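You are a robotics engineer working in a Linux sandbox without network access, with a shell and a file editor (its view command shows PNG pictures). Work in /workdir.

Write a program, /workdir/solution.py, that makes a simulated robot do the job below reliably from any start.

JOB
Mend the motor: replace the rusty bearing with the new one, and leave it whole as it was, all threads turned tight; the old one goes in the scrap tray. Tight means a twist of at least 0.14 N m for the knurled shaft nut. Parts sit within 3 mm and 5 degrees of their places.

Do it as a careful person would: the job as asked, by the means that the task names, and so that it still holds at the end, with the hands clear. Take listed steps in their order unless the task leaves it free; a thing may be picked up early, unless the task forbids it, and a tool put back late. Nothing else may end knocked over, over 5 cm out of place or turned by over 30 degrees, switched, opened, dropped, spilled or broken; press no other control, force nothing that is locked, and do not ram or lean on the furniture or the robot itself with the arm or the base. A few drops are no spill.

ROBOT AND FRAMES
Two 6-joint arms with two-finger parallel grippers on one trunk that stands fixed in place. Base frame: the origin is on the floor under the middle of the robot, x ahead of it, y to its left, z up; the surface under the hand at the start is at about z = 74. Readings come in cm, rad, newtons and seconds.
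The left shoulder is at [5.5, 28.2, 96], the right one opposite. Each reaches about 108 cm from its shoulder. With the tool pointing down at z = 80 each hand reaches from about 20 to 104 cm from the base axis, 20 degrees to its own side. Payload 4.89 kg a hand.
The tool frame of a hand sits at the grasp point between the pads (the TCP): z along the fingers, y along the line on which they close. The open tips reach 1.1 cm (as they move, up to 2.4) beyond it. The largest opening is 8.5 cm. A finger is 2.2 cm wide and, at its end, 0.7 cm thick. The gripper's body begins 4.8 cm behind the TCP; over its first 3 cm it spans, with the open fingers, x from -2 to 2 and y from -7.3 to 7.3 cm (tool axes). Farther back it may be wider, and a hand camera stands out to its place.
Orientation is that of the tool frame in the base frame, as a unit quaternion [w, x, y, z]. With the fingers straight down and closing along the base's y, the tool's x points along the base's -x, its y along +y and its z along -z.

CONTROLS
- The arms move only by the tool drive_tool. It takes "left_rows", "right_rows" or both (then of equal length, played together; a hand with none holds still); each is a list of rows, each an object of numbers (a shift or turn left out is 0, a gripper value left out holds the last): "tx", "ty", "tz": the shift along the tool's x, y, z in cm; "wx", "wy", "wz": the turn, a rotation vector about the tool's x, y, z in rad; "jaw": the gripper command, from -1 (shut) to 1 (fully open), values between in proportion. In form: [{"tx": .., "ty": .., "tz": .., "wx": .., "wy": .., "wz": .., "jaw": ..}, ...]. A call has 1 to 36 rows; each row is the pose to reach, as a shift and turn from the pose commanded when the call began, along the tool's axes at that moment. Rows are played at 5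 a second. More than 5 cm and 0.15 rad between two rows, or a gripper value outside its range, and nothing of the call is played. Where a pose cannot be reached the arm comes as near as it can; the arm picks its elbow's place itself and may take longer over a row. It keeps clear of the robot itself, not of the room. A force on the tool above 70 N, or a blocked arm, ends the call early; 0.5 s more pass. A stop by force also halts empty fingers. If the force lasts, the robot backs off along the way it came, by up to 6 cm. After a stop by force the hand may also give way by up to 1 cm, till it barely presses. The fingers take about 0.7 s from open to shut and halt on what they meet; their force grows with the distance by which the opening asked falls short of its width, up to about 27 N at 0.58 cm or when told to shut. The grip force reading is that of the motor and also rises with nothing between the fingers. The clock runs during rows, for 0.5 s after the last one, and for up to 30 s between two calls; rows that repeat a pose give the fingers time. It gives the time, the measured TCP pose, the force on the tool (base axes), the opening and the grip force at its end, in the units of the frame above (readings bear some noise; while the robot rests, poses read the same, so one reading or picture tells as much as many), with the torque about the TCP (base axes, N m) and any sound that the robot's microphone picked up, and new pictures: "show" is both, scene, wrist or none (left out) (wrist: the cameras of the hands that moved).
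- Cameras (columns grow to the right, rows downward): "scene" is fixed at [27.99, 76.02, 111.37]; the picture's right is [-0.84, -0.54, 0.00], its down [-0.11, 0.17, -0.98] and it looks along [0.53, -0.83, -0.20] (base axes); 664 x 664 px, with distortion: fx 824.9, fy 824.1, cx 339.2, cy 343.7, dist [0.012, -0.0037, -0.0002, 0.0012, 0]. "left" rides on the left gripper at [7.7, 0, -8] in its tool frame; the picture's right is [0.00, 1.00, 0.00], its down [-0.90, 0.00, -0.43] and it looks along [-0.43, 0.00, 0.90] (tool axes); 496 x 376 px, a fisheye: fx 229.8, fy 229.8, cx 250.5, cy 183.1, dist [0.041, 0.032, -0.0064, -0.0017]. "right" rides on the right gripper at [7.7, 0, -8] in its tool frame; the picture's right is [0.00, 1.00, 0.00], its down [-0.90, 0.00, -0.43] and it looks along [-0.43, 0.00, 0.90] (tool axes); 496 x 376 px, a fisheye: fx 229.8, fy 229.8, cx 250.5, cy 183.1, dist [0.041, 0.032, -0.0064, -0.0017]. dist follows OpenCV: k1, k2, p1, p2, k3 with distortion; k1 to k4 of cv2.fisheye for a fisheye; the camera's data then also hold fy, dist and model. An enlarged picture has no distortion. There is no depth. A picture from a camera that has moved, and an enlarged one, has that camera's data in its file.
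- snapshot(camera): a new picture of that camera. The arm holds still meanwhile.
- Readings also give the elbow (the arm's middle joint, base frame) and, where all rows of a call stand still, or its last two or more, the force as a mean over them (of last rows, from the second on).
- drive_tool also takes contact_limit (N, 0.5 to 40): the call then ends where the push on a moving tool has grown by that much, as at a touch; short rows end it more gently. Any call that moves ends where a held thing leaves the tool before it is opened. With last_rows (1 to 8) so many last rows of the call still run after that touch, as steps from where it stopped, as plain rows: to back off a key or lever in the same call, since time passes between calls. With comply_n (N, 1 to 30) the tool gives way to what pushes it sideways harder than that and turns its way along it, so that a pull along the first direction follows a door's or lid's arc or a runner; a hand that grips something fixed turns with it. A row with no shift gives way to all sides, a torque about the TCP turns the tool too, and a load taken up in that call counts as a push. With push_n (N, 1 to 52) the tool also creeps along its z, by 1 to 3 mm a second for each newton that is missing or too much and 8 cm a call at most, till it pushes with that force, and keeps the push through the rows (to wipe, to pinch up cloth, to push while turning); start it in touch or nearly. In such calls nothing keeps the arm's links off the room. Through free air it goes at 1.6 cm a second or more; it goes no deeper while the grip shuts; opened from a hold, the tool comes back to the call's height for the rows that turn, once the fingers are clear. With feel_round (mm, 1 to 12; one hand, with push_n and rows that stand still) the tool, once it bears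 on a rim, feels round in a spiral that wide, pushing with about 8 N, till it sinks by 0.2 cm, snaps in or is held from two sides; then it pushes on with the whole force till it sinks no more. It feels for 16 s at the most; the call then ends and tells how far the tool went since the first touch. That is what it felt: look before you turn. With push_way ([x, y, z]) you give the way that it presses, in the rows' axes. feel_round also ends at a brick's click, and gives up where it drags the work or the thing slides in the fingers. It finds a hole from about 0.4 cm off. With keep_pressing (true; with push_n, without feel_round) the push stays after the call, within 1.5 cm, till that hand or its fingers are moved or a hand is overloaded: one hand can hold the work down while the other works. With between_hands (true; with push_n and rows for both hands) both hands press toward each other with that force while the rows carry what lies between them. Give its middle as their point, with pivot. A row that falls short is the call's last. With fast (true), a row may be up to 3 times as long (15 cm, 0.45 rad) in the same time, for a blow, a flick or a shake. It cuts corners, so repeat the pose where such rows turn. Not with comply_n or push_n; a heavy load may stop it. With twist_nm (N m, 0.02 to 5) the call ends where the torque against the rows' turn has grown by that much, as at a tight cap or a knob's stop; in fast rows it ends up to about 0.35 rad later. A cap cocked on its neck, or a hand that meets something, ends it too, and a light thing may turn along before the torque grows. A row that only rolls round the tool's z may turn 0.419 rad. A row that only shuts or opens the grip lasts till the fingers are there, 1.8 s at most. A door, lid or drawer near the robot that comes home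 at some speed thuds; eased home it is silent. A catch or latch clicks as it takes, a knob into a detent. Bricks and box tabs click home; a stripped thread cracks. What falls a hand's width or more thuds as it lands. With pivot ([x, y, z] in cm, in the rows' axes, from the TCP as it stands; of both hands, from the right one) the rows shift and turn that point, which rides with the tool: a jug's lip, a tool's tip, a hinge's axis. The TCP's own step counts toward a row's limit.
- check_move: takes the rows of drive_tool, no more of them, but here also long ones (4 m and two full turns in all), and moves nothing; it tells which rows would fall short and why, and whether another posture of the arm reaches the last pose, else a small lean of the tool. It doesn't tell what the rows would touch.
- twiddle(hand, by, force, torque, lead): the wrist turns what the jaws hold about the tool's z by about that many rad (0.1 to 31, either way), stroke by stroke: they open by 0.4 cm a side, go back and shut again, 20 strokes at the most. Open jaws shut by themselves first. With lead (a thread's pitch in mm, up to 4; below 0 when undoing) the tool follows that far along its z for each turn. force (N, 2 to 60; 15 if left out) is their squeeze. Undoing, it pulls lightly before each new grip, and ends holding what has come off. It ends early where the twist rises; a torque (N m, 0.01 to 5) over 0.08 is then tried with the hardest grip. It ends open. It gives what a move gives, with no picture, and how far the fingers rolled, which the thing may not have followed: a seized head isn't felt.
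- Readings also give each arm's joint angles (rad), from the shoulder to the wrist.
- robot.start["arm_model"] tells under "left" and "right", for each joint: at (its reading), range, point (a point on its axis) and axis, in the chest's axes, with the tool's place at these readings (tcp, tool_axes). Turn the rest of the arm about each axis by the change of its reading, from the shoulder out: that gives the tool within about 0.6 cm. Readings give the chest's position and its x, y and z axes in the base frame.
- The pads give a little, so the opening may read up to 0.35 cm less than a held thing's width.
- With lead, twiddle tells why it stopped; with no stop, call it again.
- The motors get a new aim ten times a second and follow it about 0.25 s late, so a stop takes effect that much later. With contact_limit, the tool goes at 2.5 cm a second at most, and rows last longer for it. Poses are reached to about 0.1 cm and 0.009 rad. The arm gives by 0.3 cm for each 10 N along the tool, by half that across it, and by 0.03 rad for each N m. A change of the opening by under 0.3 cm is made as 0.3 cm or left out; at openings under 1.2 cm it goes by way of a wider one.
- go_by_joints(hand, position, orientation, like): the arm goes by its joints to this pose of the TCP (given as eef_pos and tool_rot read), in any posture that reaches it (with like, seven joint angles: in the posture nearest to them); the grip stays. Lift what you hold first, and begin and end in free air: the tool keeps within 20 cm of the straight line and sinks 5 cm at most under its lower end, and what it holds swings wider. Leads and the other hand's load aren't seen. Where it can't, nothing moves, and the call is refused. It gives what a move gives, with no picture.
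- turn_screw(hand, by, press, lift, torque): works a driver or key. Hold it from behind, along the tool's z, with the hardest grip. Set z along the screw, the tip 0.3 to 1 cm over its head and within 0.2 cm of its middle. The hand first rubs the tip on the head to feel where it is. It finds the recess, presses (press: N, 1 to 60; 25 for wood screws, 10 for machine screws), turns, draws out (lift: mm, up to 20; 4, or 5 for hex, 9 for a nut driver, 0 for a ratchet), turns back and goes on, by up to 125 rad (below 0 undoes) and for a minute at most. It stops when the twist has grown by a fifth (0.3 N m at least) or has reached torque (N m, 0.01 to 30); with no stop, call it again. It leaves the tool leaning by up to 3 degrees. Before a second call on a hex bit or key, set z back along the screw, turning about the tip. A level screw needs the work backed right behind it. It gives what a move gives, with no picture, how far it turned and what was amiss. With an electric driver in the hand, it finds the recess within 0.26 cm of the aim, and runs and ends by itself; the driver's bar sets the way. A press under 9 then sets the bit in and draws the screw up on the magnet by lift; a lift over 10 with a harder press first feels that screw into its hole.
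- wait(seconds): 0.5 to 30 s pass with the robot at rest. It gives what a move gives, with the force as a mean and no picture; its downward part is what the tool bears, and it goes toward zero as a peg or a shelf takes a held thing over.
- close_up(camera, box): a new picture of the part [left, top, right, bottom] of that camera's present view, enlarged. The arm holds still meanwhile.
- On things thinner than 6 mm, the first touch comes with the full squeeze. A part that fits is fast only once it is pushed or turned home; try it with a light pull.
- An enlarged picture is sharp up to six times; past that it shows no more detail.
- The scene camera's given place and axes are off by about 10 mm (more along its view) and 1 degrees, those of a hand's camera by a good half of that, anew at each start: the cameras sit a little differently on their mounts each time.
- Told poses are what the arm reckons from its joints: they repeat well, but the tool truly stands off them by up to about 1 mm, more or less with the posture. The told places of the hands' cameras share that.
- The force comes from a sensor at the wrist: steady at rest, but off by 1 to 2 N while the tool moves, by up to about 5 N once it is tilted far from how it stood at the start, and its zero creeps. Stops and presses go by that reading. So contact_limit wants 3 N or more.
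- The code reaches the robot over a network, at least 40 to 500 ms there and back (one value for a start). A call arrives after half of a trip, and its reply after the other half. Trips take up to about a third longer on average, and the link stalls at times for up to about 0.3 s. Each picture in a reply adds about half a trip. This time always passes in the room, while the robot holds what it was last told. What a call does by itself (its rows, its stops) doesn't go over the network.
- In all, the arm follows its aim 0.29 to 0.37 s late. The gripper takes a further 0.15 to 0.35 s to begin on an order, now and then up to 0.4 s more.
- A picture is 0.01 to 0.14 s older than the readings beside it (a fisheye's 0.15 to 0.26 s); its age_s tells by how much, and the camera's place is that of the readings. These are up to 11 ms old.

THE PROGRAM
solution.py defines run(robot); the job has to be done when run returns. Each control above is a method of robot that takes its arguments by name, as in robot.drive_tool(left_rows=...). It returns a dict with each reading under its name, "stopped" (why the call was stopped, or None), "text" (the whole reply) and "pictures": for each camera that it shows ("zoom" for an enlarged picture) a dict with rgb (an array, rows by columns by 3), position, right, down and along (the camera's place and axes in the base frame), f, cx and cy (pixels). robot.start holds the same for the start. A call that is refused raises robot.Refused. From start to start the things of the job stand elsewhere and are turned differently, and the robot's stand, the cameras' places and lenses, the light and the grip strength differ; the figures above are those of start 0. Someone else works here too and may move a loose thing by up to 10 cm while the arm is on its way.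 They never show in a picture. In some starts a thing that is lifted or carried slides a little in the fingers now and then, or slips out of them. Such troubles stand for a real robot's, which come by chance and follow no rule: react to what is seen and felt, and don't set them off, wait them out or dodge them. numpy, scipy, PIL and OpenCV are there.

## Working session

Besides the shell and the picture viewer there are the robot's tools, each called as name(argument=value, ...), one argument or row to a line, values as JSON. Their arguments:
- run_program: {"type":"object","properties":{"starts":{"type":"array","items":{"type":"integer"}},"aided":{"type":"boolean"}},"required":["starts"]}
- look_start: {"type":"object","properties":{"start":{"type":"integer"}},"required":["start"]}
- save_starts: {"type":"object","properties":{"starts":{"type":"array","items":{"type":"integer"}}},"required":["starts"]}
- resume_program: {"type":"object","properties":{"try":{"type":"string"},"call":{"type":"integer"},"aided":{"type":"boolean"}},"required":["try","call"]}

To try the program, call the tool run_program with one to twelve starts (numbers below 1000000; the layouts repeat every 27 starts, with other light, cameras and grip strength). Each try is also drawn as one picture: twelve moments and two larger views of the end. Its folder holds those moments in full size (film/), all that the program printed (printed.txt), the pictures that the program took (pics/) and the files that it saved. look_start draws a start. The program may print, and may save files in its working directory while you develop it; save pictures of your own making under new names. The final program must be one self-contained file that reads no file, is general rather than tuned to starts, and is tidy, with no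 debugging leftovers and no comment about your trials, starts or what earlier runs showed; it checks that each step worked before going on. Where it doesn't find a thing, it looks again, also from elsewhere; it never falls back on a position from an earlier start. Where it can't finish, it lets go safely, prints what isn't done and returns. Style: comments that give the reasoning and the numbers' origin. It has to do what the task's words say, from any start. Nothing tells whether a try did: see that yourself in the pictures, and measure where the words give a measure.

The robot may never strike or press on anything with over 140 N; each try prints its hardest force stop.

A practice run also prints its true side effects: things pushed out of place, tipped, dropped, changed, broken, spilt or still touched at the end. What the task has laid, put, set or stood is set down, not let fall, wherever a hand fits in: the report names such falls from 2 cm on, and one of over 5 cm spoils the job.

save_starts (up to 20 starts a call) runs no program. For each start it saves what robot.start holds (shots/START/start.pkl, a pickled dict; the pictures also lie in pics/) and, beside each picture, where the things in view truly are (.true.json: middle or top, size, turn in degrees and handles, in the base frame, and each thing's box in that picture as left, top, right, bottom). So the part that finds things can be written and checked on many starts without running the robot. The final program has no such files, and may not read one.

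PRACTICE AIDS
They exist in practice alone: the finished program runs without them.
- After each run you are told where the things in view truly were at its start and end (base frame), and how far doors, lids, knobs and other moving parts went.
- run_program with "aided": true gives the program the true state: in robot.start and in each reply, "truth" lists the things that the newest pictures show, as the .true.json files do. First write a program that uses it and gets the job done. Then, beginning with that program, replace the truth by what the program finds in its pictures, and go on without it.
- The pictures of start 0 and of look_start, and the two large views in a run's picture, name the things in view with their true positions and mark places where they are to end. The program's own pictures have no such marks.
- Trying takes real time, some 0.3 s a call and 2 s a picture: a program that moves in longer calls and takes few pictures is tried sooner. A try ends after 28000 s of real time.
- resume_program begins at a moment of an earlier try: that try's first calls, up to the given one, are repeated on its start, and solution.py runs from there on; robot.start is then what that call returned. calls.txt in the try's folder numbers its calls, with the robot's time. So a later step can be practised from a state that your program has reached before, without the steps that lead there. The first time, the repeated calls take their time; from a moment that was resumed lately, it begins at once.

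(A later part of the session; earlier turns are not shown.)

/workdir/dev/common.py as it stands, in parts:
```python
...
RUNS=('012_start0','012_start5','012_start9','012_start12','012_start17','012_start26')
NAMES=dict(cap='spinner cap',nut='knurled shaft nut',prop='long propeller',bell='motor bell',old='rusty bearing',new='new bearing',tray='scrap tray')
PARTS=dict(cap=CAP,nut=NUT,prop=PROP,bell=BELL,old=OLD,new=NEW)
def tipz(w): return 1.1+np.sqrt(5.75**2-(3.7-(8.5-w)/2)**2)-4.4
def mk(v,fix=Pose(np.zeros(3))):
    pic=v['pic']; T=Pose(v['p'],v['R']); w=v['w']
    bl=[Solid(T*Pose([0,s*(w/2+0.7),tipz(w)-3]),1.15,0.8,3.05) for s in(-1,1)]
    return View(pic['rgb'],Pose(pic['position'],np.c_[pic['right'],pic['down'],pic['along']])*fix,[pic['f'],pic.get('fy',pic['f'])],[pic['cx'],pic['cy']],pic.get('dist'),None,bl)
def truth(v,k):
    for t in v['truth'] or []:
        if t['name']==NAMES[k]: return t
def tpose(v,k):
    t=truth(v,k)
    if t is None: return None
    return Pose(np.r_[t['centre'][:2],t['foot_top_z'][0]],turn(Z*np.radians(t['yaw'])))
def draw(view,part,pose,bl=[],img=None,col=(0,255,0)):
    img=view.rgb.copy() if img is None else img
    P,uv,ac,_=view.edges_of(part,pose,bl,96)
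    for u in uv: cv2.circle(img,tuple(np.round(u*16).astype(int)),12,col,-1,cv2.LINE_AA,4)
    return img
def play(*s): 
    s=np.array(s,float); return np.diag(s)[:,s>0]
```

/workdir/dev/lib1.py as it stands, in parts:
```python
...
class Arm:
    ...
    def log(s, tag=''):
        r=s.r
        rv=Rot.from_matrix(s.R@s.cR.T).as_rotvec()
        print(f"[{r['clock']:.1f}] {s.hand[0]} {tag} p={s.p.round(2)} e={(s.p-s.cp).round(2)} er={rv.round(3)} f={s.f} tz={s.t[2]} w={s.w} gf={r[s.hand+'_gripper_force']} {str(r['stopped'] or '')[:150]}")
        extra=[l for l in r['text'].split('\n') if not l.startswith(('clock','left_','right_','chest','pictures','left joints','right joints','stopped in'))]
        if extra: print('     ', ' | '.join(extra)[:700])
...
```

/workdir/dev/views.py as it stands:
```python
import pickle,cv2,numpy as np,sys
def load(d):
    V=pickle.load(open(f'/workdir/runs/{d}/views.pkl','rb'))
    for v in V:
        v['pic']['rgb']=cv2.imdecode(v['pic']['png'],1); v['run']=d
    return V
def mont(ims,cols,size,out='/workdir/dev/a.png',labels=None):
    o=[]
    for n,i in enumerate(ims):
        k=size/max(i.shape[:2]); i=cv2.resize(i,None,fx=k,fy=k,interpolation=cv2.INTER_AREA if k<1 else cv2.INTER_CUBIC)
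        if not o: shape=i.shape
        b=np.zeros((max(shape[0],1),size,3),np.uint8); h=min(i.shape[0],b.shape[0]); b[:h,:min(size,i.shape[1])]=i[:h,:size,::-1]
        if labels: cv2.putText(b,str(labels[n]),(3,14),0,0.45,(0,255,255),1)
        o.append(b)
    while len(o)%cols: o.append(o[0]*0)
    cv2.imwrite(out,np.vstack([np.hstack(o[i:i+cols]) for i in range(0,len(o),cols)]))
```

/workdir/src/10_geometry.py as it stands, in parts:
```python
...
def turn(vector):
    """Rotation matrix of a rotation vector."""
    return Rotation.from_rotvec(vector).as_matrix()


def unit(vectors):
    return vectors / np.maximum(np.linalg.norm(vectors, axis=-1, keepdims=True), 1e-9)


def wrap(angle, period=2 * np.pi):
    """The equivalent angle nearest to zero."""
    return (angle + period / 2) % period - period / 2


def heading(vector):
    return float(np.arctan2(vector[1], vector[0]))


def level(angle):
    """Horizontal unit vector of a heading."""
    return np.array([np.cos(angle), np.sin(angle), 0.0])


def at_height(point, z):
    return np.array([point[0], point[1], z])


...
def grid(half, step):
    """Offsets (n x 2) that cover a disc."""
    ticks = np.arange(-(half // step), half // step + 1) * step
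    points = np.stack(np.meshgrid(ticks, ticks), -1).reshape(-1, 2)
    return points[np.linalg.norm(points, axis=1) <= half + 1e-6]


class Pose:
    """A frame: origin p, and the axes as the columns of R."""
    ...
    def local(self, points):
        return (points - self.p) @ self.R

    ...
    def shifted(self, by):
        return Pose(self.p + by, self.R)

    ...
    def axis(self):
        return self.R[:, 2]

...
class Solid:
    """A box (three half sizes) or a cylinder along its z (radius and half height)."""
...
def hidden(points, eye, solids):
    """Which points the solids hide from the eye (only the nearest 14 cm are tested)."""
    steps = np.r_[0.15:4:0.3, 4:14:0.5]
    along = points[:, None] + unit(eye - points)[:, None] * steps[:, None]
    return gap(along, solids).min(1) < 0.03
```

View /workdir/dev/a.png

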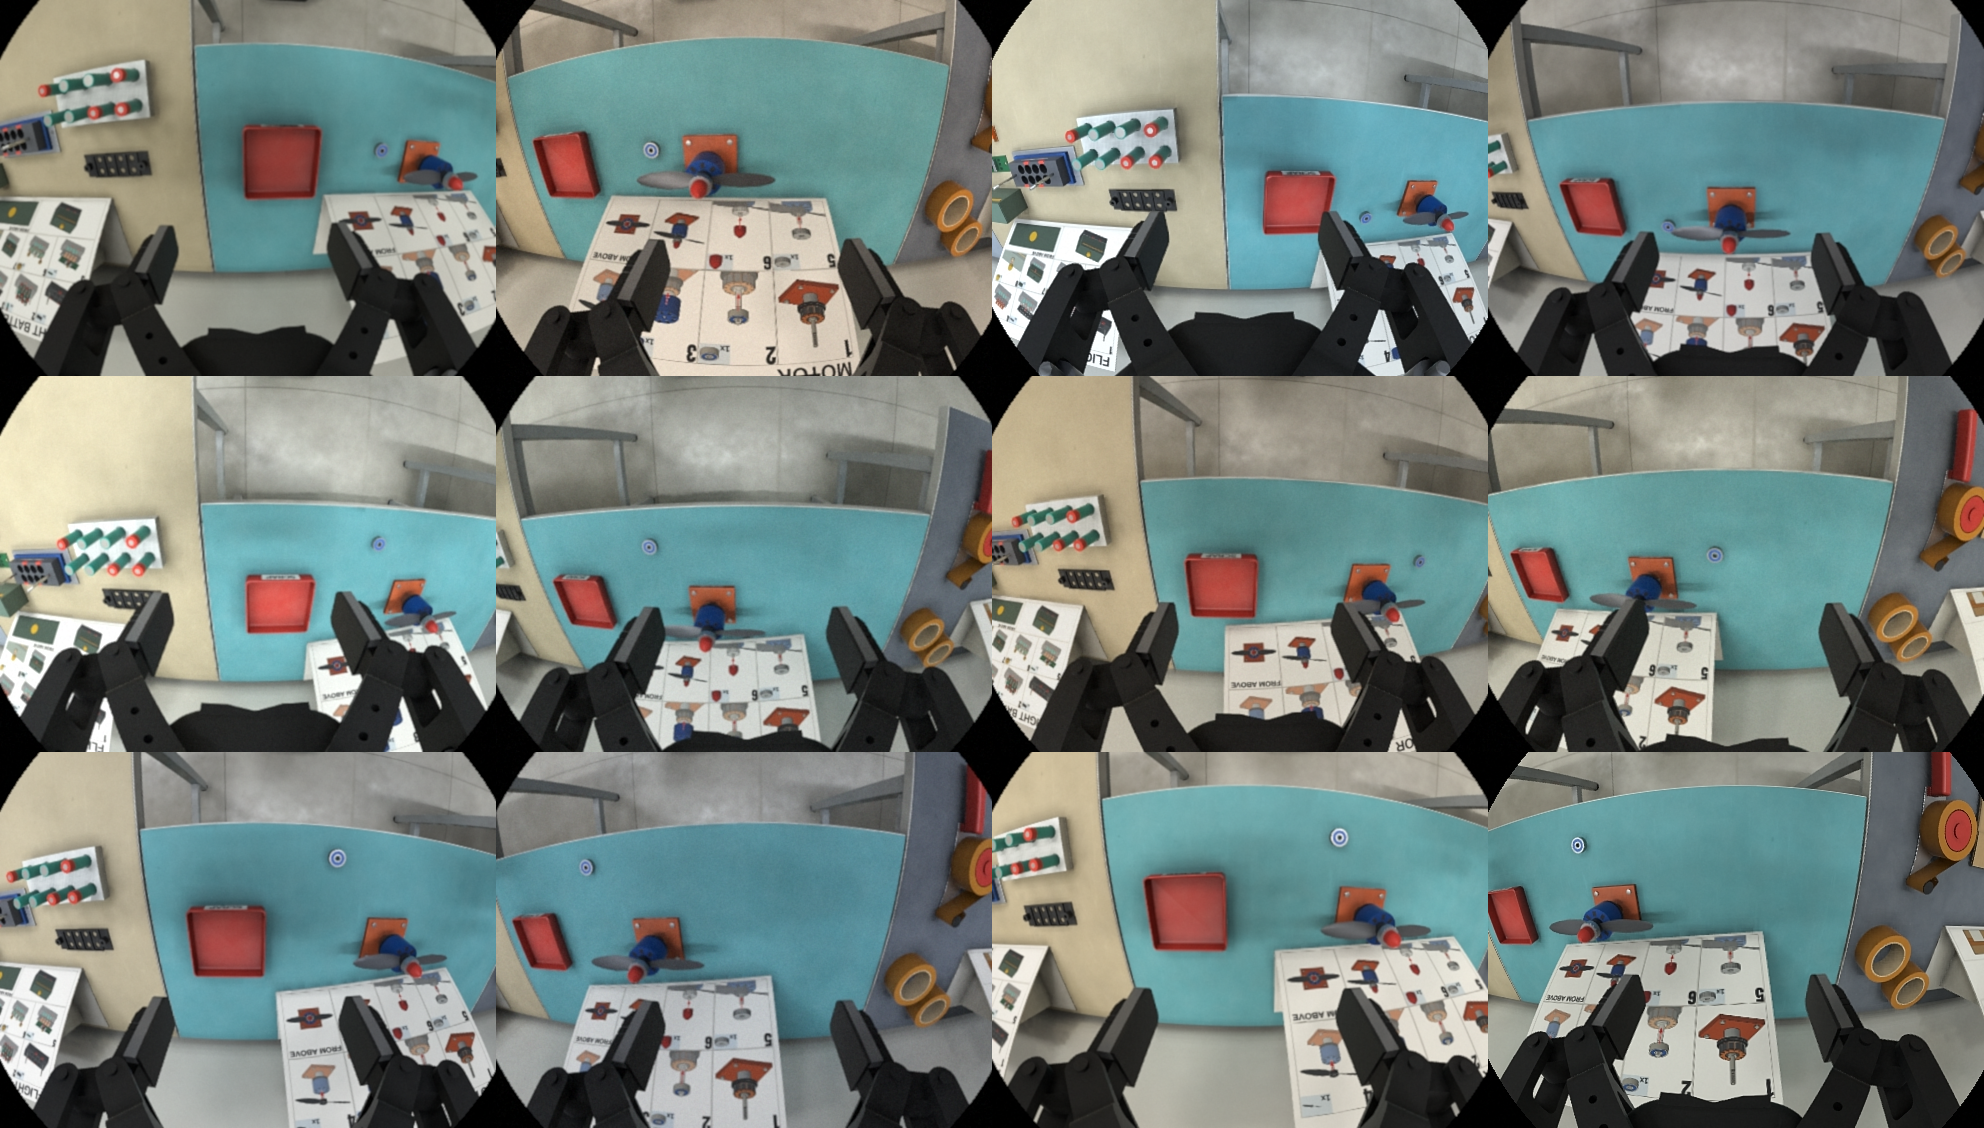

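```bash
cd /workdir/src && cat > 20_parts.py <<'EOF'


# --------------------------------------------------------------------------------------
# The parts.  Their shapes were measured in calibrated close-ups.
# --------------------------------------------------------------------------------------

TEAL, BLUE, RED, ORANGE, BROWN, GREY = range(6)


class Part:
    """A turned part.  Its frame lies in the middle of its underside, z along the bore.

    profile: (radius, height) corners of its convex outline, from the bottom to the top.
    rings:   (radius, height, side) circles on the top (side 1) or on the bottom (-1).
    tints:   (radius, height, side, colour) circles of plain colour; side 0 is the rim.
             The first one's colour is the one to look out for.
    seat:    height of its underside over the bench when it is on the motor.
    hold:    height of the TCP over its underside when it is gripped from above.
    period:  turn about the bore after which it looks the same (0 if it looks round).
    strokes: straight edges (from, to, side) that show this turn; side 0 always shows.
    """

    def __init__(self, name, profile, rings, tints, seat, hold, period=0.0, strokes=(), reversible=False):
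        self.name, self.rings, self.tints, self.colour = name, rings, tints, tints[0][3]
        self.seat, self.hold, self.period, self.strokes = seat, hold, period, strokes
        self.reversible = reversible  # the same upside down
        self.profile = np.array(profile, float)
        self.radius, self.height = self.profile.max(0)
        self.span = max([self.radius] + [np.hypot(*end[:2]) for _, end, _ in strokes])
        along = unit(np.diff(self.profile, axis=0))
        self.normals = np.c_[along[:, 1], -along[:, 0]]

    def middle(self, pose):
        return pose(Z * self.height / 2)

    def placed(self, middle, R):
        return Pose(middle - R[:, 2] * self.height / 2, R)

    def sag(self, R):
        """How far the lowest point lies under the middle in this attitude."""
        r, z = np.vstack([self.profile, (0, 0)]).T
        body = np.max(r * np.hypot(R[2, 0], R[2, 1]) - (z - self.height / 2) * R[2, 2])
        return float(max(body, self.span * abs(R[2, 0])))

    def righted(self, pose):
        """Of two poses that look alike, the one that is nearer to upright."""
        if self.reversible and pose.axis[2] < 0:
            return self.placed(self.middle(pose), pose.R * [1, -1, -1])
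        return pose

    def solids(self, pose):
        middle = Pose(self.middle(pose), pose.R)
        blades = [Solid(middle, self.span, 1.2, 0.45)] if self.span > self.radius else []
        return [Solid(middle, self.radius, self.height / 2)] + blades

    def outline(self, pose, eye, count):
        """Points and directions of the edges that face the eye, 'count' to the full round."""
        seen = pose.local(eye)
        out, height, bearing = np.hypot(seen[0], seen[1]), seen[2], heading(seen)
        # A cone of the profile faces the eye where reach * cos(angle - bearing) > limit.
        reach = self.normals[:, 0] * out
        limit = (self.normals * self.profile[:-1]).sum(1) - self.normals[:, 1] * height
        spacing = 2 * np.pi * self.radius / count
        points, directions = [], []

        def circle(radius, z, visible):
            n = int(count * np.sqrt(radius / self.radius))
            angles = (np.arange(n) + 0.5) * 2 * np.pi / n
            angles = angles[visible(np.cos(angles))] + bearing
            c, s = np.cos(angles), np.sin(angles)
            points.append(np.c_[radius * c, radius * s, np.full(len(c), z)])
            directions.append(np.c_[-s, c, 0 * c])

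        def line(a, b, step):
            n = max(1, int(round(np.linalg.norm(b - a) / step)))
            points.append(a + (b - a) * (np.arange(n)[:, None] + 0.5) / n)
            directions.append(np.tile(unit(b - a), (n, 1)))

        for i in range(1, len(self.profile) - 1):
            # A sharp corner shows wherever one of its faces does, a blunt one only as a rim.
            join = np.logical_or if self.normals[i - 1] @ self.normals[i] < 0.5 else np.logical_xor
            circle(*self.profile[i], lambda c: join(reach[i - 1] * c > limit[i - 1], reach[i] * c > limit[i]))
        for i in np.flatnonzero(np.abs(reach) > np.abs(limit)):
            for side in (-1, 1):
                way = level(bearing + side * np.arccos(limit[i] / reach[i]))
                line(*[way * r + Z * z for r, z in self.profile[i:i + 2]], spacing)
        for radius, z, side in self.rings:
            if (height - z) * side > 0.25 * out:
                circle(radius, z, np.isfinite)
        for a, b, side in self.strokes:
            if side == 0 or (height - a[2]) * side > 0.25 * out:
                line(a, b, 3 * spacing)
        return pose(np.concatenate(points)), np.concatenate(directions) @ pose.R.T

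    def patches(self, pose, eye):
        """Points of plain colour that face the eye, and their colours."""
        radius, z, side, colour = np.repeat(np.array(self.tints, float), 12, axis=0).T
        angles = np.arange(len(z)) * np.pi / 6
        outward = np.c_[np.cos(angles), np.sin(angles), 0 * z]
        points = outward * radius[:, None] + Z * z[:, None]
        normals = np.where(side[:, None] == 0, outward, Z * side[:, None])
        facing = (normals * unit(pose.local(eye) - points)).sum(1) > 0.25
        return pose(points[facing]), colour[facing].astype(int)


def tube(radius, height):
    return [(0, 0), (radius, 0), (radius, height), (0, height)]


def both_faces(height, *circles):
    """The same rings or tints on the top and on the bottom."""
    return [(r, z, side, *rest) for r, *rest in circles for z, side in ((0, -1), (height, 1))]


def window_edges():
    """The eight dark windows in the bell's top."""
    corners = np.array([[1.5, -0.3, 3.6], [2.4, -0.3, 3.6], [2.4, 0.3, 3.6], [1.5, 0.3, 3.6]])
    windows = [corners @ turn(Z * k * np.pi / 4).T for k in range(8)]
    return [(window[i - 1], window[i], 1) for window in windows for i in range(4)]


def blade_edges():
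    """The two twisted blades, from stations of radius, half width and half rise."""
    stations = [(1.4, 0.73, 0.37), (3, 1.13, 0.46), (5, 1.3, 0.4), (8, 1.02, 0.2), (9.5, 0.58, 0.08), (10, 0.2, 0.03)]
    rims = [[np.array([blade * r, blade * side * w, 0.6 + side * h]) for r, w, h in stations]
            for blade in (-1, 1) for side in (-1, 1)]
    return [(a, b, 0) for rim in rims for a, b in zip(rim, rim[1:])]


# On a small part the fingertips reach 2.41 past the TCP, so a hold of 2.55 keeps them just
# clear of the bench.  The nut's hold keeps them over the blades, the bell's keeps the palm
# over the shaft.  The rims of the bright parts mirror the bench and have no colour to go by.
CAP = Part('spinner cap', [(0, 0), (1.1, 0), (1.1, 0.9), (0.95, 1.6), (0.3, 2.3), (0, 2.3)], [],
           [(1.1, 0.5, 0, RED), (0.7, 1.87, 1, RED), (0.4, 2.2, 1, RED), (0.8, 0, -1, RED)], seat=10.5, hold=2.55)
NUT = Part('shaft nut', [(0, 0.4), (1.5, 0.4), (1.5, 1.4), (0, 1.4)], [(0.44, 1.4, 1), (0.44, 0, -1), (0.7, 0, -1)],
           [(0.8, 1.4, 1, GREY), (1.05, 1.4, 1, GREY), (1.2, 0.4, -1, GREY)], seat=9.0, hold=2.8)
PROPELLER = Part('propeller', tube(1.3, 1.2), both_faces(1.2, (0.44,)), both_faces(1.2, (0.9, GREY)),
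                 seat=7.8, hold=2.6, period=np.pi, strokes=blade_edges(), reversible=True)
BELL = Part('motor bell', tube(2.75, 3.6), [(0.44, 3.6, 1), (2.45, 0, -1)],
            [(1.0, 3.6, 1, BLUE), (2.57, 3.6, 1, BLUE), (2.75, 1.8, 0, BLUE), (2.6, 0, -1, BLUE)],
            seat=4.2, hold=3.2, period=np.pi / 4, strokes=window_edges())
RACES = both_faces(1.0, (0.44,), (0.66,), (1.15,))
OLD = Part('rusty bearing', tube(1.4, 1.0), RACES,
           both_faces(1.0, (0.55, BROWN), (1.27, BROWN)) + [(1.4, 0.5, 0, BROWN)], seat=6.2, hold=2.55, reversible=True)
NEW = Part('new bearing', tube(1.4, 1.0), RACES,
           both_faces(1.0, (0.8, BLUE), (1.0, BLUE), (1.27, GREY)), seat=6.2, hold=2.55, reversible=True)
EOF
cat > 30_vision.py <<'EOF'


# --------------------------------------------------------------------------------------
# Seeing: pictures, colours, and fitting a part's edges to them
# --------------------------------------------------------------------------------------

FAINT = 0.03  # slope of log brightness per pixel that counts as half an edge; grain gives 0.006
GOOD_FIT = 0.52  # a true pose scores 0.6 to 0.9, a wrong part or attitude mostly under 0.45


def sample(image, uv, border=cv2.BORDER_CONSTANT):
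    """Bilinear look-up at an (n x m x 2) array of pixel positions."""
    uv = np.asarray(uv, np.float32)
    return cv2.remap(image, uv[..., 0], uv[..., 1], cv2.INTER_LINEAR, borderMode=border)


def bench_tone(rgb):
    """Log colour of the teal bench: the white balance and exposure of this camera."""
    tone = np.log(rgb.reshape(-1, 3) + 4.0)
    red, green, blue = tone.T
    teal = (red - green < -0.25) & (np.abs(blue - green) < 0.25) & (green > np.log(60))
    return np.median(tone[teal], axis=0) if teal.mean() > 0.03 else None


def colour_masks(rgb, bench):
    """One mask for each colour.  Measured against the bench, as (log R/G, log B/G): grey is
    (0.43, -0.03), the blues (-0.1, 0.5), the reds (1.3, -0.1), the motor's plate (1.06, -0.37)
    and rust (0.85, -0.33) but darker.  These ratios hardly change in shadow."""
    tone = np.log(rgb + np.float32(4)) - bench.astype(np.float32)
    a, b, light = tone[..., 0] - tone[..., 1], tone[..., 2] - tone[..., 1], tone.mean(-1)
    return np.stack([
        np.hypot(a, b) < 0.16,
        (b > 0.22) & (a < 0.38),
        (a > 0.8) & (b > -0.23),
        (a > 0.93) & (b <= -0.23),
        (a > 0.58) & (a < 0.98) & (b < -0.14) & (b > -0.5) & (light < -0.3),
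        (np.abs(a - 0.43) < 0.13) & (np.abs(b + 0.03) < 0.14)])


class View:
    """A picture with its camera, a pinhole unless fisheye coefficients are given."""

    def __init__(self, rgb, pose, f, centre, fisheye, bench, fingers):
        self.rgb, self.pose, self.fisheye = rgb, pose, fisheye
        self.f, self.centre = np.array(f, float), np.array(centre, float)
        self.bench, self.fingers = bench, fingers  # the bench's tone; solids that block the view
        self.source, self._tensor = None, None

    def project(self, points):
        c = self.pose.local(points)
        if self.fisheye is None:
            return c[..., :2] / np.maximum(c[..., 2:], 0.1) * self.f + self.centre
        r = np.maximum(np.hypot(c[..., 0], c[..., 1]), 1e-9)
        angle = np.minimum(np.arctan2(r, c[..., 2]), 1.3)
        bent = angle * np.polyval(np.r_[self.fisheye[::-1], 1], angle ** 2)
        return c[..., :2] * (bent / r)[..., None] * self.f + self.centre

    def shows(self, points):
        """Which points fall inside the picture; a fisheye's corners are dark beyond 58 degrees."""
        if self.source is not None:
            return self.source.shows(points)
        uv = self.project(points)
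        inside = np.all((uv > 3) & (uv < np.array(self.rgb.shape[1::-1]) - 4), -1)
        return inside & (unit(points - self.pose.p) @ self.pose.axis > np.cos(np.radians(58)))

    def scale(self, point):
        """Pixels per cm at a point."""
        return self.f[0] / np.linalg.norm(point - self.pose.p)

    def aimed(self, target, half, scale):
        """A pinhole cut-out that looks straight at the target and spans +-half cm there."""
        scale = min(scale, 1.3 * self.scale(target))
        along = unit(target - self.pose.p)
        right = unit(np.cross(self.pose.R[:, 1], along))
        pose = Pose(self.pose.p, np.c_[right, np.cross(along, right), along])
        f, n = scale * np.linalg.norm(target - self.pose.p), int(half * scale) + 4
        u, v = np.meshgrid(*[np.arange(-n, n + 1) / f] * 2)
        shrink = self.scale(target) / scale
        rgb = cv2.GaussianBlur(self.rgb, (0, 0), 0.4 * shrink) if shrink > 1.3 else self.rgb
        rgb = sample(rgb, self.project(pose(np.dstack([u, v, np.ones_like(u)]))), cv2.BORDER_REPLICATE)
        cut = View(rgb, pose, (f, f), (n, n), None, self.bench, self.fingers)
        cut.source = self
        return cut

    def edginess(self, uv, across):
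        """0 to 1: how clearly an edge runs through each row of pixels, square to its 'across'."""
        if self._tensor is None:
            # Log brightness makes edges in the hand's shadow count like those in the light.
            tone = cv2.GaussianBlur(np.log(self.rgb.astype(np.float32) + 15), (0, 0), 0.9)
            gu, gv = cv2.Sobel(tone, -1, 1, 0, scale=1 / 8), cv2.Sobel(tone, -1, 0, 1, scale=1 / 8)
            self._tensor = np.dstack([(gu * gu).sum(2), (gu * gv).sum(2), (gv * gv).sum(2)])
        uu, mixed, vv = np.moveaxis(sample(self._tensor, uv), -1, 0)
        a, b = across[:, :1].astype(np.float32), across[:, 1:].astype(np.float32)
        square = np.maximum(a * a * uu + 2 * a * b * mixed + b * b * vv, 0)
        slope = np.maximum(np.sqrt(square) - 1.5 * np.sqrt(np.maximum(uu + vv - square, 0)), 0)
        return slope / (slope + FAINT)

    def visible(self, points, blockers):
        return self.shows(points) & ~hidden(points, self.pose.p, self.fingers + blockers)

    def edges_of(self, part, pose, blockers, count=48):
        """The part's edge points that show here, their pixels and normals, and their share."""
        points, directions = part.outline(pose, self.pose.p, count)
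        keep = self.visible(points, blockers)
        points, uv = points[keep], self.project(points[keep])
        along = unit(self.project(points + 0.01 * directions[keep]) - uv)
        return points, uv, along[:, ::-1] * [1, -1], keep.mean()


def nearest_edges(view, uv, across, reach):
    """Distance in pixels to the best edge within reach along each normal, and its clearness."""
    n = int(np.ceil(reach)) + 1
    steps = np.arange(-n, n + 1.0)
    clear = view.edginess(uv[:, None] + across[:, None] * steps[:, None], across)
    before, here, after = clear[:, :-2], clear[:, 1:-1], clear[:, 2:]
    peak = (here >= before) & (here > after)
    best = np.argmax(peak * here * np.exp(-0.5 * (steps[1:-1] / reach) ** 2), axis=1)
    before, here, after, peak = (a[np.arange(len(uv)), best] for a in (before, here, after, peak))
    fraction = 0.5 * (after - before) / np.maximum(2 * here - before - after, 1e-6)
    return steps[1:-1][best] + np.clip(fraction, -0.5, 0.5), here * peak


def leeway(shift, lean, spin, R=np.eye(3)):
    """Expected deviations of a pose along and about the axes R, as the columns of a matrix."""
    sizes = np.r_[np.broadcast_to(shift, 3), np.broadcast_to(lean, 2), spin]
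    return np.kron(np.eye(2), R) * sizes


def refine(part, pose, views, blockers, play):
    """Slide a pose, within its leeway, till the part's edges lie on those in the views."""
    total = np.zeros(6)
    for reach in (0.25, 0.18, 0.12, 0.08, 0.06, 0.06):
        middle, rows, misses, weights = part.middle(pose), [], [], []
        for view in views:
            points, uv, across, _ = view.edges_of(part, pose, blockers)
            if len(points) < 8:
                continue
            pixels = reach * view.scale(middle)
            miss, clear = nearest_edges(view, uv, across, max(pixels, 1.5))
            pull = np.stack([((view.project(points + 0.01 * e) - uv) * across).sum(1) for e in (X, Y, Z)], 1) / 0.01
            noise = np.hypot(0.5, 0.25 * pixels)
            rows.append(np.c_[pull, np.cross(points - middle, pull)] @ play / noise)
            misses.append(miss / noise)
            weights.append(clear ** 2)
        if not rows:
            break
        rows, misses, weights = map(np.concatenate, (rows, misses, weights))
        step = np.zeros(6)
        for softness in (9, 3, 1.5):  # reweighted, so that stray edges count less and less
            w = weights / (1 + (misses - rows @ step) ** 2 / softness)
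            step = np.linalg.solve(rows.T * w @ rows + np.eye(6), rows.T * w @ misses - total)
        total += step
        move = play @ step
        pose = part.placed(middle + move[:3], turn(move[3:]) @ pose.R)
    return pose


def quality(part, pose, view, blockers):
    """0 to 1: how well edges and colours in the view bear out this pose."""
    points, uv, across, share = view.edges_of(part, pose, blockers, 64)
    if share < 0.3:
        return 0.0
    slack = 0.5 + 0.025 * view.scale(pose.p)
    miss, clear = nearest_edges(view, uv, across, 2 * slack)
    score = np.mean(np.minimum(1.1 * clear, 0.9) * np.exp(-0.5 * (miss / slack) ** 4))
    points, colours = part.patches(pose, view.pose.p)
    keep = view.visible(points, blockers) if len(points) else []
    if np.sum(keep) < 4:
        return 0.85 * score
    masks = colour_masks(sample(view.rgb, view.project(points[keep])[None])[0], view.bench)
    return score * min(1.0, 0.25 + masks[colours[keep], np.arange(keep.sum())].mean())


def best_shifts(part, view, guesses, shifts, blockers):
    """Try each guess at each shift on a coarse cut-out; the guesses at their best, best first."""
    middle = part.middle(guesses[0]) + shifts.mean(0)
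    half = part.span + part.height / 2 + np.linalg.norm(shifts - shifts.mean(0), axis=1).max()
    cut = view.aimed(middle, 1.15 * half, 14 / np.sqrt(part.radius))
    size = len(cut.rgb)
    pixels = np.dstack(np.meshgrid(np.arange(size), np.arange(size)))
    ways = [np.tile(level(k * np.pi / 8)[:2], (size, 1)) for k in range(8)]
    edges = np.stack([cv2.dilate(cut.edginess(pixels, way), np.ones((2, 2))) for way in ways]) ** 2
    colours = colour_masks(cut.rgb, cut.bench)
    moves = (shifts @ cut.pose.R).astype(np.float32)

    def mean_at(maps, layers, points):
        c = cut.pose.local(points).astype(np.float32)
        zoom = np.float32(cut.f[0]) / (c[:, 2:] + moves[:, 2])
        u, v = (np.clip((c[:, i:i + 1] + moves[:, i]) * zoom + size / 2, 0, size - 1).astype(np.int32) for i in (0, 1))
        return maps[layers[:, None], v, u].mean(0)

    found = []
    for guess in guesses:
        points, _, across, share = cut.edges_of(part, guess, blockers, 24)
        if share < 0.25:
            continue
        score = mean_at(edges, np.round(np.arctan2(across[:, 1], across[:, 0]) * 8 / np.pi).astype(int) % 8, points)
        points, wanted = part.patches(guess, cut.pose.p)
        score *= 0.5 + mean_at(colours, wanted, points) if len(points) > 3 else 1.1
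        found.append((score.max(), guess.shifted(shifts[score.argmax()])))
    return [pose for _, pose in sorted(found, key=lambda entry: -entry[0])]


def fit(part, view, guesses, shifts, blockers, play, tries=5):
    """The pose near one of the guesses that fits the view best, and its quality."""
    best = (None, 0.0)
    for pose in best_shifts(part, view, guesses, shifts, blockers)[:tries]:
        cut = view.aimed(part.middle(pose), part.span + part.height / 2 + 0.8, 40 / np.sqrt(part.span))
        pose = refine(part, pose, [cut], blockers, play)
        best = max(best, (pose, quality(part, pose, cut, blockers)), key=lambda entry: entry[1])
    return best


def spins(part):
    """Turns about the bore, close enough together that one of them nearly fits."""
    count = int(np.ceil(part.period * part.span / 0.6)) or 1
    return [turn(Z * wrap(k * part.period / count, part.period or 1)) for k in range(count)]


def attitudes(part):
    """The ways in which a fallen part may lie."""
    if part is PROPELLER:
        leans = [turn(Y * a) for a in (0, 0.2, -0.2, 0.45, -0.45, 0.75, -0.75)] + [turn(X * np.pi / 2)]
        return [spin @ lean for lean in leans for spin in spins(part)]
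    ways = spins(part) + ([] if part.reversible else [turn(X * np.pi)])
    for lean in (0.45, 0.9, 1.25, np.pi / 2) + (() if part.reversible else (1.85, 2.25, 2.7)):
        count = int(10 + 14 * np.sin(lean) ** 4)
        ways += [turn(Z * 2 * np.pi * k / count) @ turn(Y * lean) @ spin
                 for k in range(count) for spin in spins(part)[::2]]
    return ways


def flat(offsets):
    return np.c_[offsets, np.zeros(len(offsets))]
EOF
cd ../dev && python - <<'EOF'
s=open('common.py').read()
s=s.replace('prop=PROP,','prop=PROPELLER,')
s=s.replace("def mk(v,fix=Pose(np.zeros(3))):","def mk(v,fix=Pose(np.zeros(3)),bench=None):").replace("pic.get('dist'),None,bl)","pic.get('dist'),bench,bl)")
s=s[:s.index('def play')]+"def play(*s): return np.diag(np.array(s,float))\n"
open('common.py','w').write(s)
EOF
cat > t_q.py <<'EOF'
from common import *
FIX=pickle.load(open('fix.pkl','rb'))
rng=np.random.default_rng(0); ims=[];lab=[]; T=[]
for run in RUNS:
    V=load(run); x=FIX[run]; fix=Pose(x[:3],turn(x[3:])); M=tpose(V[2],'cap').p; B=bench_tone(V[1]['pic']['rgb'])
    for v in V:
        st,k=(v['tag'].split('_')+[''])[:2]
        if st not in('parked','lying','wide') or truth(v,k) is None: continue
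        view=mk(v,fix,B); tr=truth(v,k); c=np.array(tr['centre']); out=[]
        for k2,part in PARTS.items():
            if k2!=k and (run not in RUNS[:2] or st=='wide'): continue
            t0=time.time(); g=c+np.r_[rng.uniform(-1,1,2),0]
            guesses=[part.placed(at_height(g,74+part.sag(R)),R) for R in attitudes(part)]
            p,q=fit(part,view,guesses,flat(grid(2.2,0.14)),[],leeway((.5,.5,.25),.2,.2),8)
            if k2==k:
                p=part.righted(p); out.insert(0,'q %.2f err %s lean %.0f (%s) t %.1f |'%(q,(part.middle(p)-c).round(2),np.degrees(p.lean),tr['tilt'],time.time()-t0))
                if tr['tilt']>3 or q<.6 or abs(np.degrees(p.lean)-tr['tilt'])>5: ims.append(draw(view.aimed(c,part.span+2,50),part,p)); lab.append(v['tag']+' %.2f'%q)
            else: out.append('%s %.2f'%(k2,q))
        print(run[9:],v['tag'],*out)
mont(ims,6,300,labels=lab)
EOF
python t_q.py
```

```text
0 parked_cap q 0.89 err [-0.11 -0.    0.15] lean 1 (0) t 0.3 | nut 0.17 prop 0.10 bell 0.04 old 0.06 new 0.17
0 parked_nut q 0.82 err [-0.03  0.04  0.07] lean 0 (0) t 0.3 | cap 0.10 prop 0.57 bell 0.04 old 0.10 new 0.20
0 parked_prop q 0.69 err [-0.04  0.09  0.03] lean 1 (0) t 1.4 | cap 0.18 nut 0.45 bell 0.07 old 0.10 new 0.33
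0 parked_bell q 0.80 err [-0.02  0.03  0.  ] lean 0 (0) t 0.6 | cap 0.10 nut 0.30 prop 0.17 old 0.10 new 0.32
0 parked_old q 0.81 err [ 0.01 -0.   -0.05] lean 0 (0) t 0.2 | cap 0.16 nut 0.22 prop 0.16 bell 0.05 new 0.20
0 wide_new q 0.65 err [-0.06 -0.04  0.13] lean 2 (0) t 0.2 |
0 lying_new q 0.85 err [-0.01  0.02  0.04] lean 0 (0) t 0.3 | cap 0.22 nut 0.41 prop 0.24 bell 0.22 old 0.21
0 wide_bell q 0.68 err [-0.02  0.01 -0.12] lean 0 (0) t 0.5 |
0 lying_bell q 0.76 err [-0.03  0.05  0.06] lean 0 (0) t 0.5 | cap 0.10 nut 0.27 prop 0.36 old 0.10 new 0.29
0 wide_prop q 0.57 err [-0.06  0.13  0.1 ] lean 3 (0) t 1.2 |
0 lying_prop q 0.69 err [ 0.    0.05 -0.05] lean 2 (0) t 1.0 | cap 0.20 nut 0.49 bell 0.23 old 0.10 new 0.29
0 wide_nut q 0.69 err [ 0.26  0.08 -0.31] lean 21 (0) t 0.3 |
0 lying_nut q 0.84 err [-0.05  0.06  0.06] lean 0 (0) t 0.3 | cap 0.16 prop 0.57 bell 0.34 old 0.11 new 0.26
0 wide_cap q 0.88 err [ 0.11 -0.06 -0.65] lean 6 (0) t 0.2 |
0 lying_cap q 0.90 err [-0.08  0.03  0.13] lean 0 (0) t 0.3 | nut 0.19 prop 0.21 bell 0.20 old 0.07 new 0.17
5 parked_cap q 0.90 err [-0.    0.02  0.02] lean 1 (0) t 0.3 | nut 0.18 prop 0.09 bell 0.04 old 0.07 new 0.17
5 parked_nut q 0.82 err [-0.04  0.04 -0.01] lean 0 (0) t 0.3 | cap 0.11 prop 0.53 bell 0.04 old 0.10 new 0.20
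5 parked_prop q 0.72 err [-0.04  0.03 -0.04] lean 0 (0) t 1.4 | cap 0.17 nut 0.46 bell 0.06 old 0.10 new 0.30
5 parked_bell q 0.80 err [-0.    0.06 -0.04] lean 0 (0) t 0.6 | cap 0.09 nut 0.29 prop 0.25 old 0.09 new 0.30
5 parked_old q 0.81 err [ 0.02  0.07 -0.14] lean 0 (0) t 0.3 | cap 0.16 nut 0.22 prop 0.17 bell 0.26 new 0.20
5 wide_old q 0.46 err [ 0.08  0.01 -0.42] lean 2 (0) t 0.2 |
5 lying_old q 0.82 err [ 0.01  0.06 -0.03] lean 0 (0) t 0.3 | cap 0.26 nut 0.26 prop 0.30 bell 0.08 new 0.21
5 wide_bell q 0.68 err [-0.    0.04 -0.21] lean 0 (0) t 0.5 |
5 lying_bell q 0.77 err [ 0.02  0.06 -0.  ] lean 0 (0) t 0.5 | cap 0.10 nut 0.23 prop 0.34 old 0.10 new 0.28
5 wide_prop q 0.54 err [-0.09  0.05 -0.16] lean 2 (0) t 1.3 |
5 lying_prop q 0.70 err [-0.02 -0.04 -0.13] lean 2 (0) t 1.0 | cap 0.20 nut 0.47 bell 0.25 old 0.08 new 0.40
5 wide_nut q 0.67 err [ 0.26  0.07 -0.35] lean 21 (0) t 0.2 |
5 lying_nut q 0.82 err [-0.04  0.06 -0.  ] lean 0 (0) t 0.3 | cap 0.15 prop 0.56 bell 0.05 old 0.11 new 0.25
5 wide_cap q 0.88 err [ 0.18 -0.1  -0.71] lean 5 (0) t 0.3 |
5 lying_cap q 0.90 err [-0.02 -0.    0.08] lean 1 (0) t 0.3 | nut 0.18 prop 0.21 bell 0.21 old 0.08 new 0.19
9 parked_cap q 0.90 err [-0.05 -0.03  0.03] lean 1 (0) t 0.3 |
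9 parked_nut q 0.79 err [-0.01 -0.   -0.02] lean 0 (0) t 0.3 |
9 parked_prop q 0.70 err [-0.04  0.15 -0.03] lean 0 (0) t 1.4 |
9 parked_bell q 0.82 err [-0.04 -0.   -0.06] lean 0 (0) t 0.5 |
9 parked_old q 0.81 err [ 0.03  0.03 -0.11] lean 1 (0) t 0.3 |
9 wide_new q 0.59 err [ 0.13 -0.12 -0.19] lean 21 (0) t 0.3 |
9 lying_new q 0.86 err [ 0.04  0.01 -0.02] lean 0 (0) t 0.3 |
9 wide_bell q 0.63 err [-0.02 -0.02 -0.19] lean 0 (0) t 0.5 |
9 lying_bell q 0.75 err [ 0.01  0.03 -0.01] lean 0 (0) t 0.6 |
9 wide_prop q 0.53 err [-0.07  0.18 -0.16] lean 3 (0) t 1.4 |
9 lying_prop q 0.68 err [ 0.01  0.09 -0.07] lean 3 (0) t 1.0 |
9 wide_nut q 0.69 err [ 0.21 -0.11 -0.21] lean 21 (0) t 0.3 |
9 lying_nut q 0.81 err [0.02 0.01 0.04] lean 1 (0) t 0.3 |
9 wide_cap q 0.87 err [ 0.13 -0.11 -0.71] lean 6 (0) t 0.2 |
9 lying_cap q 0.90 err [-0.02 -0.03  0.11] lean 0 (0) t 0.3 |
12 parked_cap q 0.89 err [-0.12  0.16  0.11] lean 83 (85) t 0.3 |
12 parked_nut q 0.79 err [-0.08  0.06  0.11] lean 2 (0) t 0.3 |
12 parked_prop q 0.72 err [0.04 0.01 0.07] lean 0 (0) t 1.2 |
12 parked_bell q 0.82 err [-0.12  0.08  0.13] lean 1 (0) t 0.7 |
12 parked_old q 0.82 err [-0.16  0.06  0.04] lean 1 (0) t 0.3 |
12 wide_new q 0.64 err [ 0.12 -0.03 -0.22] lean 20 (0) t 0.2 |
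12 lying_new q 0.87 err [-0.05 -0.02  0.12] lean 1 (0) t 0.3 |
12 wide_bell q 0.67 err [-0.11  0.04 -0.02] lean 1 (0) t 0.5 |
12 lying_bell q 0.80 err [-0.09  0.01  0.11] lean 1 (0) t 0.6 |
12 wide_prop q 0.58 err [0.02 0.12 0.18] lean 0 (0) t 1.3 |
12 lying_prop q 0.67 err [-0.04 -0.18 -0.26] lean 2 (0) t 0.9 |
12 wide_nut q 0.72 err [ 0.14  0.04 -0.14] lean 20 (0) t 0.2 |
12 lying_nut q 0.81 err [-0.08 -0.02  0.15] lean 1 (0) t 0.2 |
12 wide_cap q 0.88 err [ 0.04  0.05 -0.52] lean 81 (85) t 0.2 |
12 lying_cap q 0.90 err [-0.13  0.06  0.16] lean 84 (85) t 0.2 |
17 parked_cap q 0.90 err [-0.09  0.01  0.09] lean 1 (0) t 0.2 |
17 parked_nut q 0.81 err [-0.04 -0.03  0.07] lean 0 (0) t 0.2 |
17 parked_prop q 0.70 err [0.03 0.12 0.02] lean 1 (0) t 1.1 |
17 parked_bell q 0.83 err [-0.02  0.04  0.01] lean 0 (0) t 0.5 |
17 wide_new q 0.58 err [ 0.28 -0.07 -0.4 ] lean 22 (0) t 0.2 |
17 lying_new q 0.83 err [0.01 0.05 0.04] lean 0 (0) t 0.3 |
17 wide_bell q 0.66 err [-0.   -0.01 -0.15] lean 0 (0) t 0.5 |
17 lying_bell q 0.80 err [0.04 0.07 0.01] lean 0 (0) t 0.5 |
17 wide_prop q 0.53 err [-0.01  0.13  0.  ] lean 2 (0) t 1.2 |
17 lying_prop q 0.66 err [ 0.05  0.04 -0.07] lean 3 (0) t 1.0 |
17 wide_nut q 0.67 err [ 0.28 -0.14 -0.34] lean 23 (0) t 0.2 |
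17 lying_nut q 0.82 err [-0.03 -0.02  0.05] lean 0 (0) t 0.3 |
17 wide_cap q 0.11 err [ 1.56 -2.06 -0.31] lean 121 (0) t 0.2 |
17 lying_cap q 0.12 err [-2.52  0.85  0.13] lean 161 (0) t 0.2 |
17 wide_cap q 0.08 err [0.18 1.55 0.05] lean 75 (0) t 0.2 |
17 lying_cap q 0.09 err [ 3.05  0.23 -0.01] lean 90 (0) t 0.2 |
17 wide_cap q 0.09 err [-0.03  1.15  0.08] lean 92 (0) t 0.2 |
17 lying_cap q 0.12 err [-2.87 -0.39 -0.05] lean 100 (0) t 0.2 |
26 parked_cap q 0.90 err [-0.05 -0.03  0.07] lean 0 (0) t 0.2 |
26 parked_nut q 0.83 err [-0.03 -0.04 -0.04] lean 0 (0) t 0.3 |
26 parked_prop q 0.73 err [-0.01  0.   -0.  ] lean 1 (0) t 1.1 |Traceback (most recent call last):
  File "/workdir/dev/t_q.py", line 16, in <module>
    p=part.righted(p); out.insert(0,'q %.2f err %s lean %.0f (%s) t %.1f |'%(q,(part.middle(p)-c).round(2),np.degrees(p.lean),tr['tilt'],time.time()-t0))
                                                                                ~~~~~~~~~~~^^^
  File "/workdir/src/20_parts.py", line 34, in middle
    return pose(Z * self.height / 2)
TypeError: 'NoneType' object is not callable
```

```bash
cd /workdir/dev && python - <<'EOF'
s=open('t_q.py').read()
s=s.replace("            if k2==k:\n","            if p is None: continue\n            if k2==k:\n").replace("for run in RUNS:","for run in RUNS[3:]:").replace("or q<.6 or abs(np.degrees(p.lean)-tr['tilt'])>5","or q<.4")
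open('t_q.py','w').write(s)
EOF
python t_q.py | tail -16; grep -n "MOVED" ../runs/012_start17/printed.txt ../runs/012_start26/printed.txt
```

```text
26 lying_new q 0.84 err [ 0.01 -0.03 -0.03] lean 0 (0) t 0.3 |
26 wide_bell q 0.54 err [-0.23  0.   -0.01] lean 91 (90) t 0.5 |
26 lying_bell q 0.76 err [-0.    0.02 -0.01] lean 90 (90) t 0.5 |
26 wide_bell q 0.75 err [-0.09 -0.08 -0.22] lean 179 (180) t 0.5 |
26 wide_bell q 0.75 err [ 0.01 -0.13 -0.27] lean 179 (180) t 0.7 |
26 lying_bell q 0.76 err [-0.01 -0.04 -0.03] lean 180 (180) t 0.5 |
26 wide_prop q 0.67 err [-0.02  0.01 -0.11] lean 0 (0) t 1.4 |
26 lying_prop q 0.69 err [ 0.03 -0.21 -0.36] lean 2 (0) t 1.0 |
26 wide_nut q 0.80 err [ 0.23 -0.06 -0.37] lean 19 (0) t 0.3 |
26 lying_nut q 0.81 err [-0.01 -0.01 -0.  ] lean 0 (0) t 0.3 |
26 wide_cap q 0.02 err [ 2.71 -0.62 74.42] lean 24 (104) t 0.2 |
26 lying_cap
26 wide_cap q 0.02 err [ 1.99  0.58 74.18] lean 156 (104) t 0.3 |
26 lying_cap
26 wide_cap q 0.02 err [ 1.26 -0.97 74.32] lean 68 (104) t 0.3 |
26 lying_cap
../runs/012_start26/printed.txt:107:   MOVED bell [76.7, 4.2, 83.7] -154.0 -> [70.9, 13.5, 76.7] 163.0 90
../runs/012_start26/printed.txt:108:   MOVED cap [68.5, 15.5, 75.1] -90.0 -> [68.0, 15.6, 75.1] -91.0 0
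../runs/012_start26/printed.txt:137:   MOVED bell [70.9, 13.5, 76.7] 163.0 -> [70.8, 14.3, 89.3] -170.0 99
../runs/012_start26/printed.txt:138:   MOVED cap [68.0, 15.6, 75.1] -91.0 -> [67.3, 15.6, 75.1] -94.0 0
../runs/012_start26/printed.txt:141:   MOVED bell [70.8, 14.3, 89.3] -170.0 -> [69.5, 17.8, 75.8] -116.0 180
../runs/012_start26/printed.txt:142:   MOVED cap [67.3, 15.6, 75.1] -94.0 -> [56.5, 30.4, 1.6] 17.0 128
../runs/012_start26/printed.txt:144:   MOVED cap [56.5, 30.4, 1.6] 17.0 -> [64.6, 32.1, 1.0] -86.0 104
../runs/012_start26/printed.txt:146:   MOVED cap [64.6, 32.1, 1.0] -86.0 -> [64.6, 32.6, 1.0] -89.0 104
../runs/012_start26/printed.txt:183:   MOVED prop [75.4, 2.6, 85.3] -88.0 -> [74.0, 2.0, 85.4] -103.0 40
../runs/012_start26/printed.txt:190:   MOVED prop [74.0, 2.0, 85.4] -103.0 -> [73.8, 2.3, 85.3] -93.0 27
../runs/012_start26/printed.txt:287:   MOVED bell [75.4, 2.5, 83.0] -119.0 -> [75.5, 2.4, 86.6] -58.0 179
../runs/012_start26/printed.txt:288:   MOVED prop [73.8, 2.3, 85.3] -93.0 -> [79.9, -3.4, 74.9] 80.0 10
../runs/012_start26/printed.txt:291:   MOVED bell [75.5, 2.4, 86.6] -58.0 -> [75.5, 2.6, 83.0] -62.0 180
```

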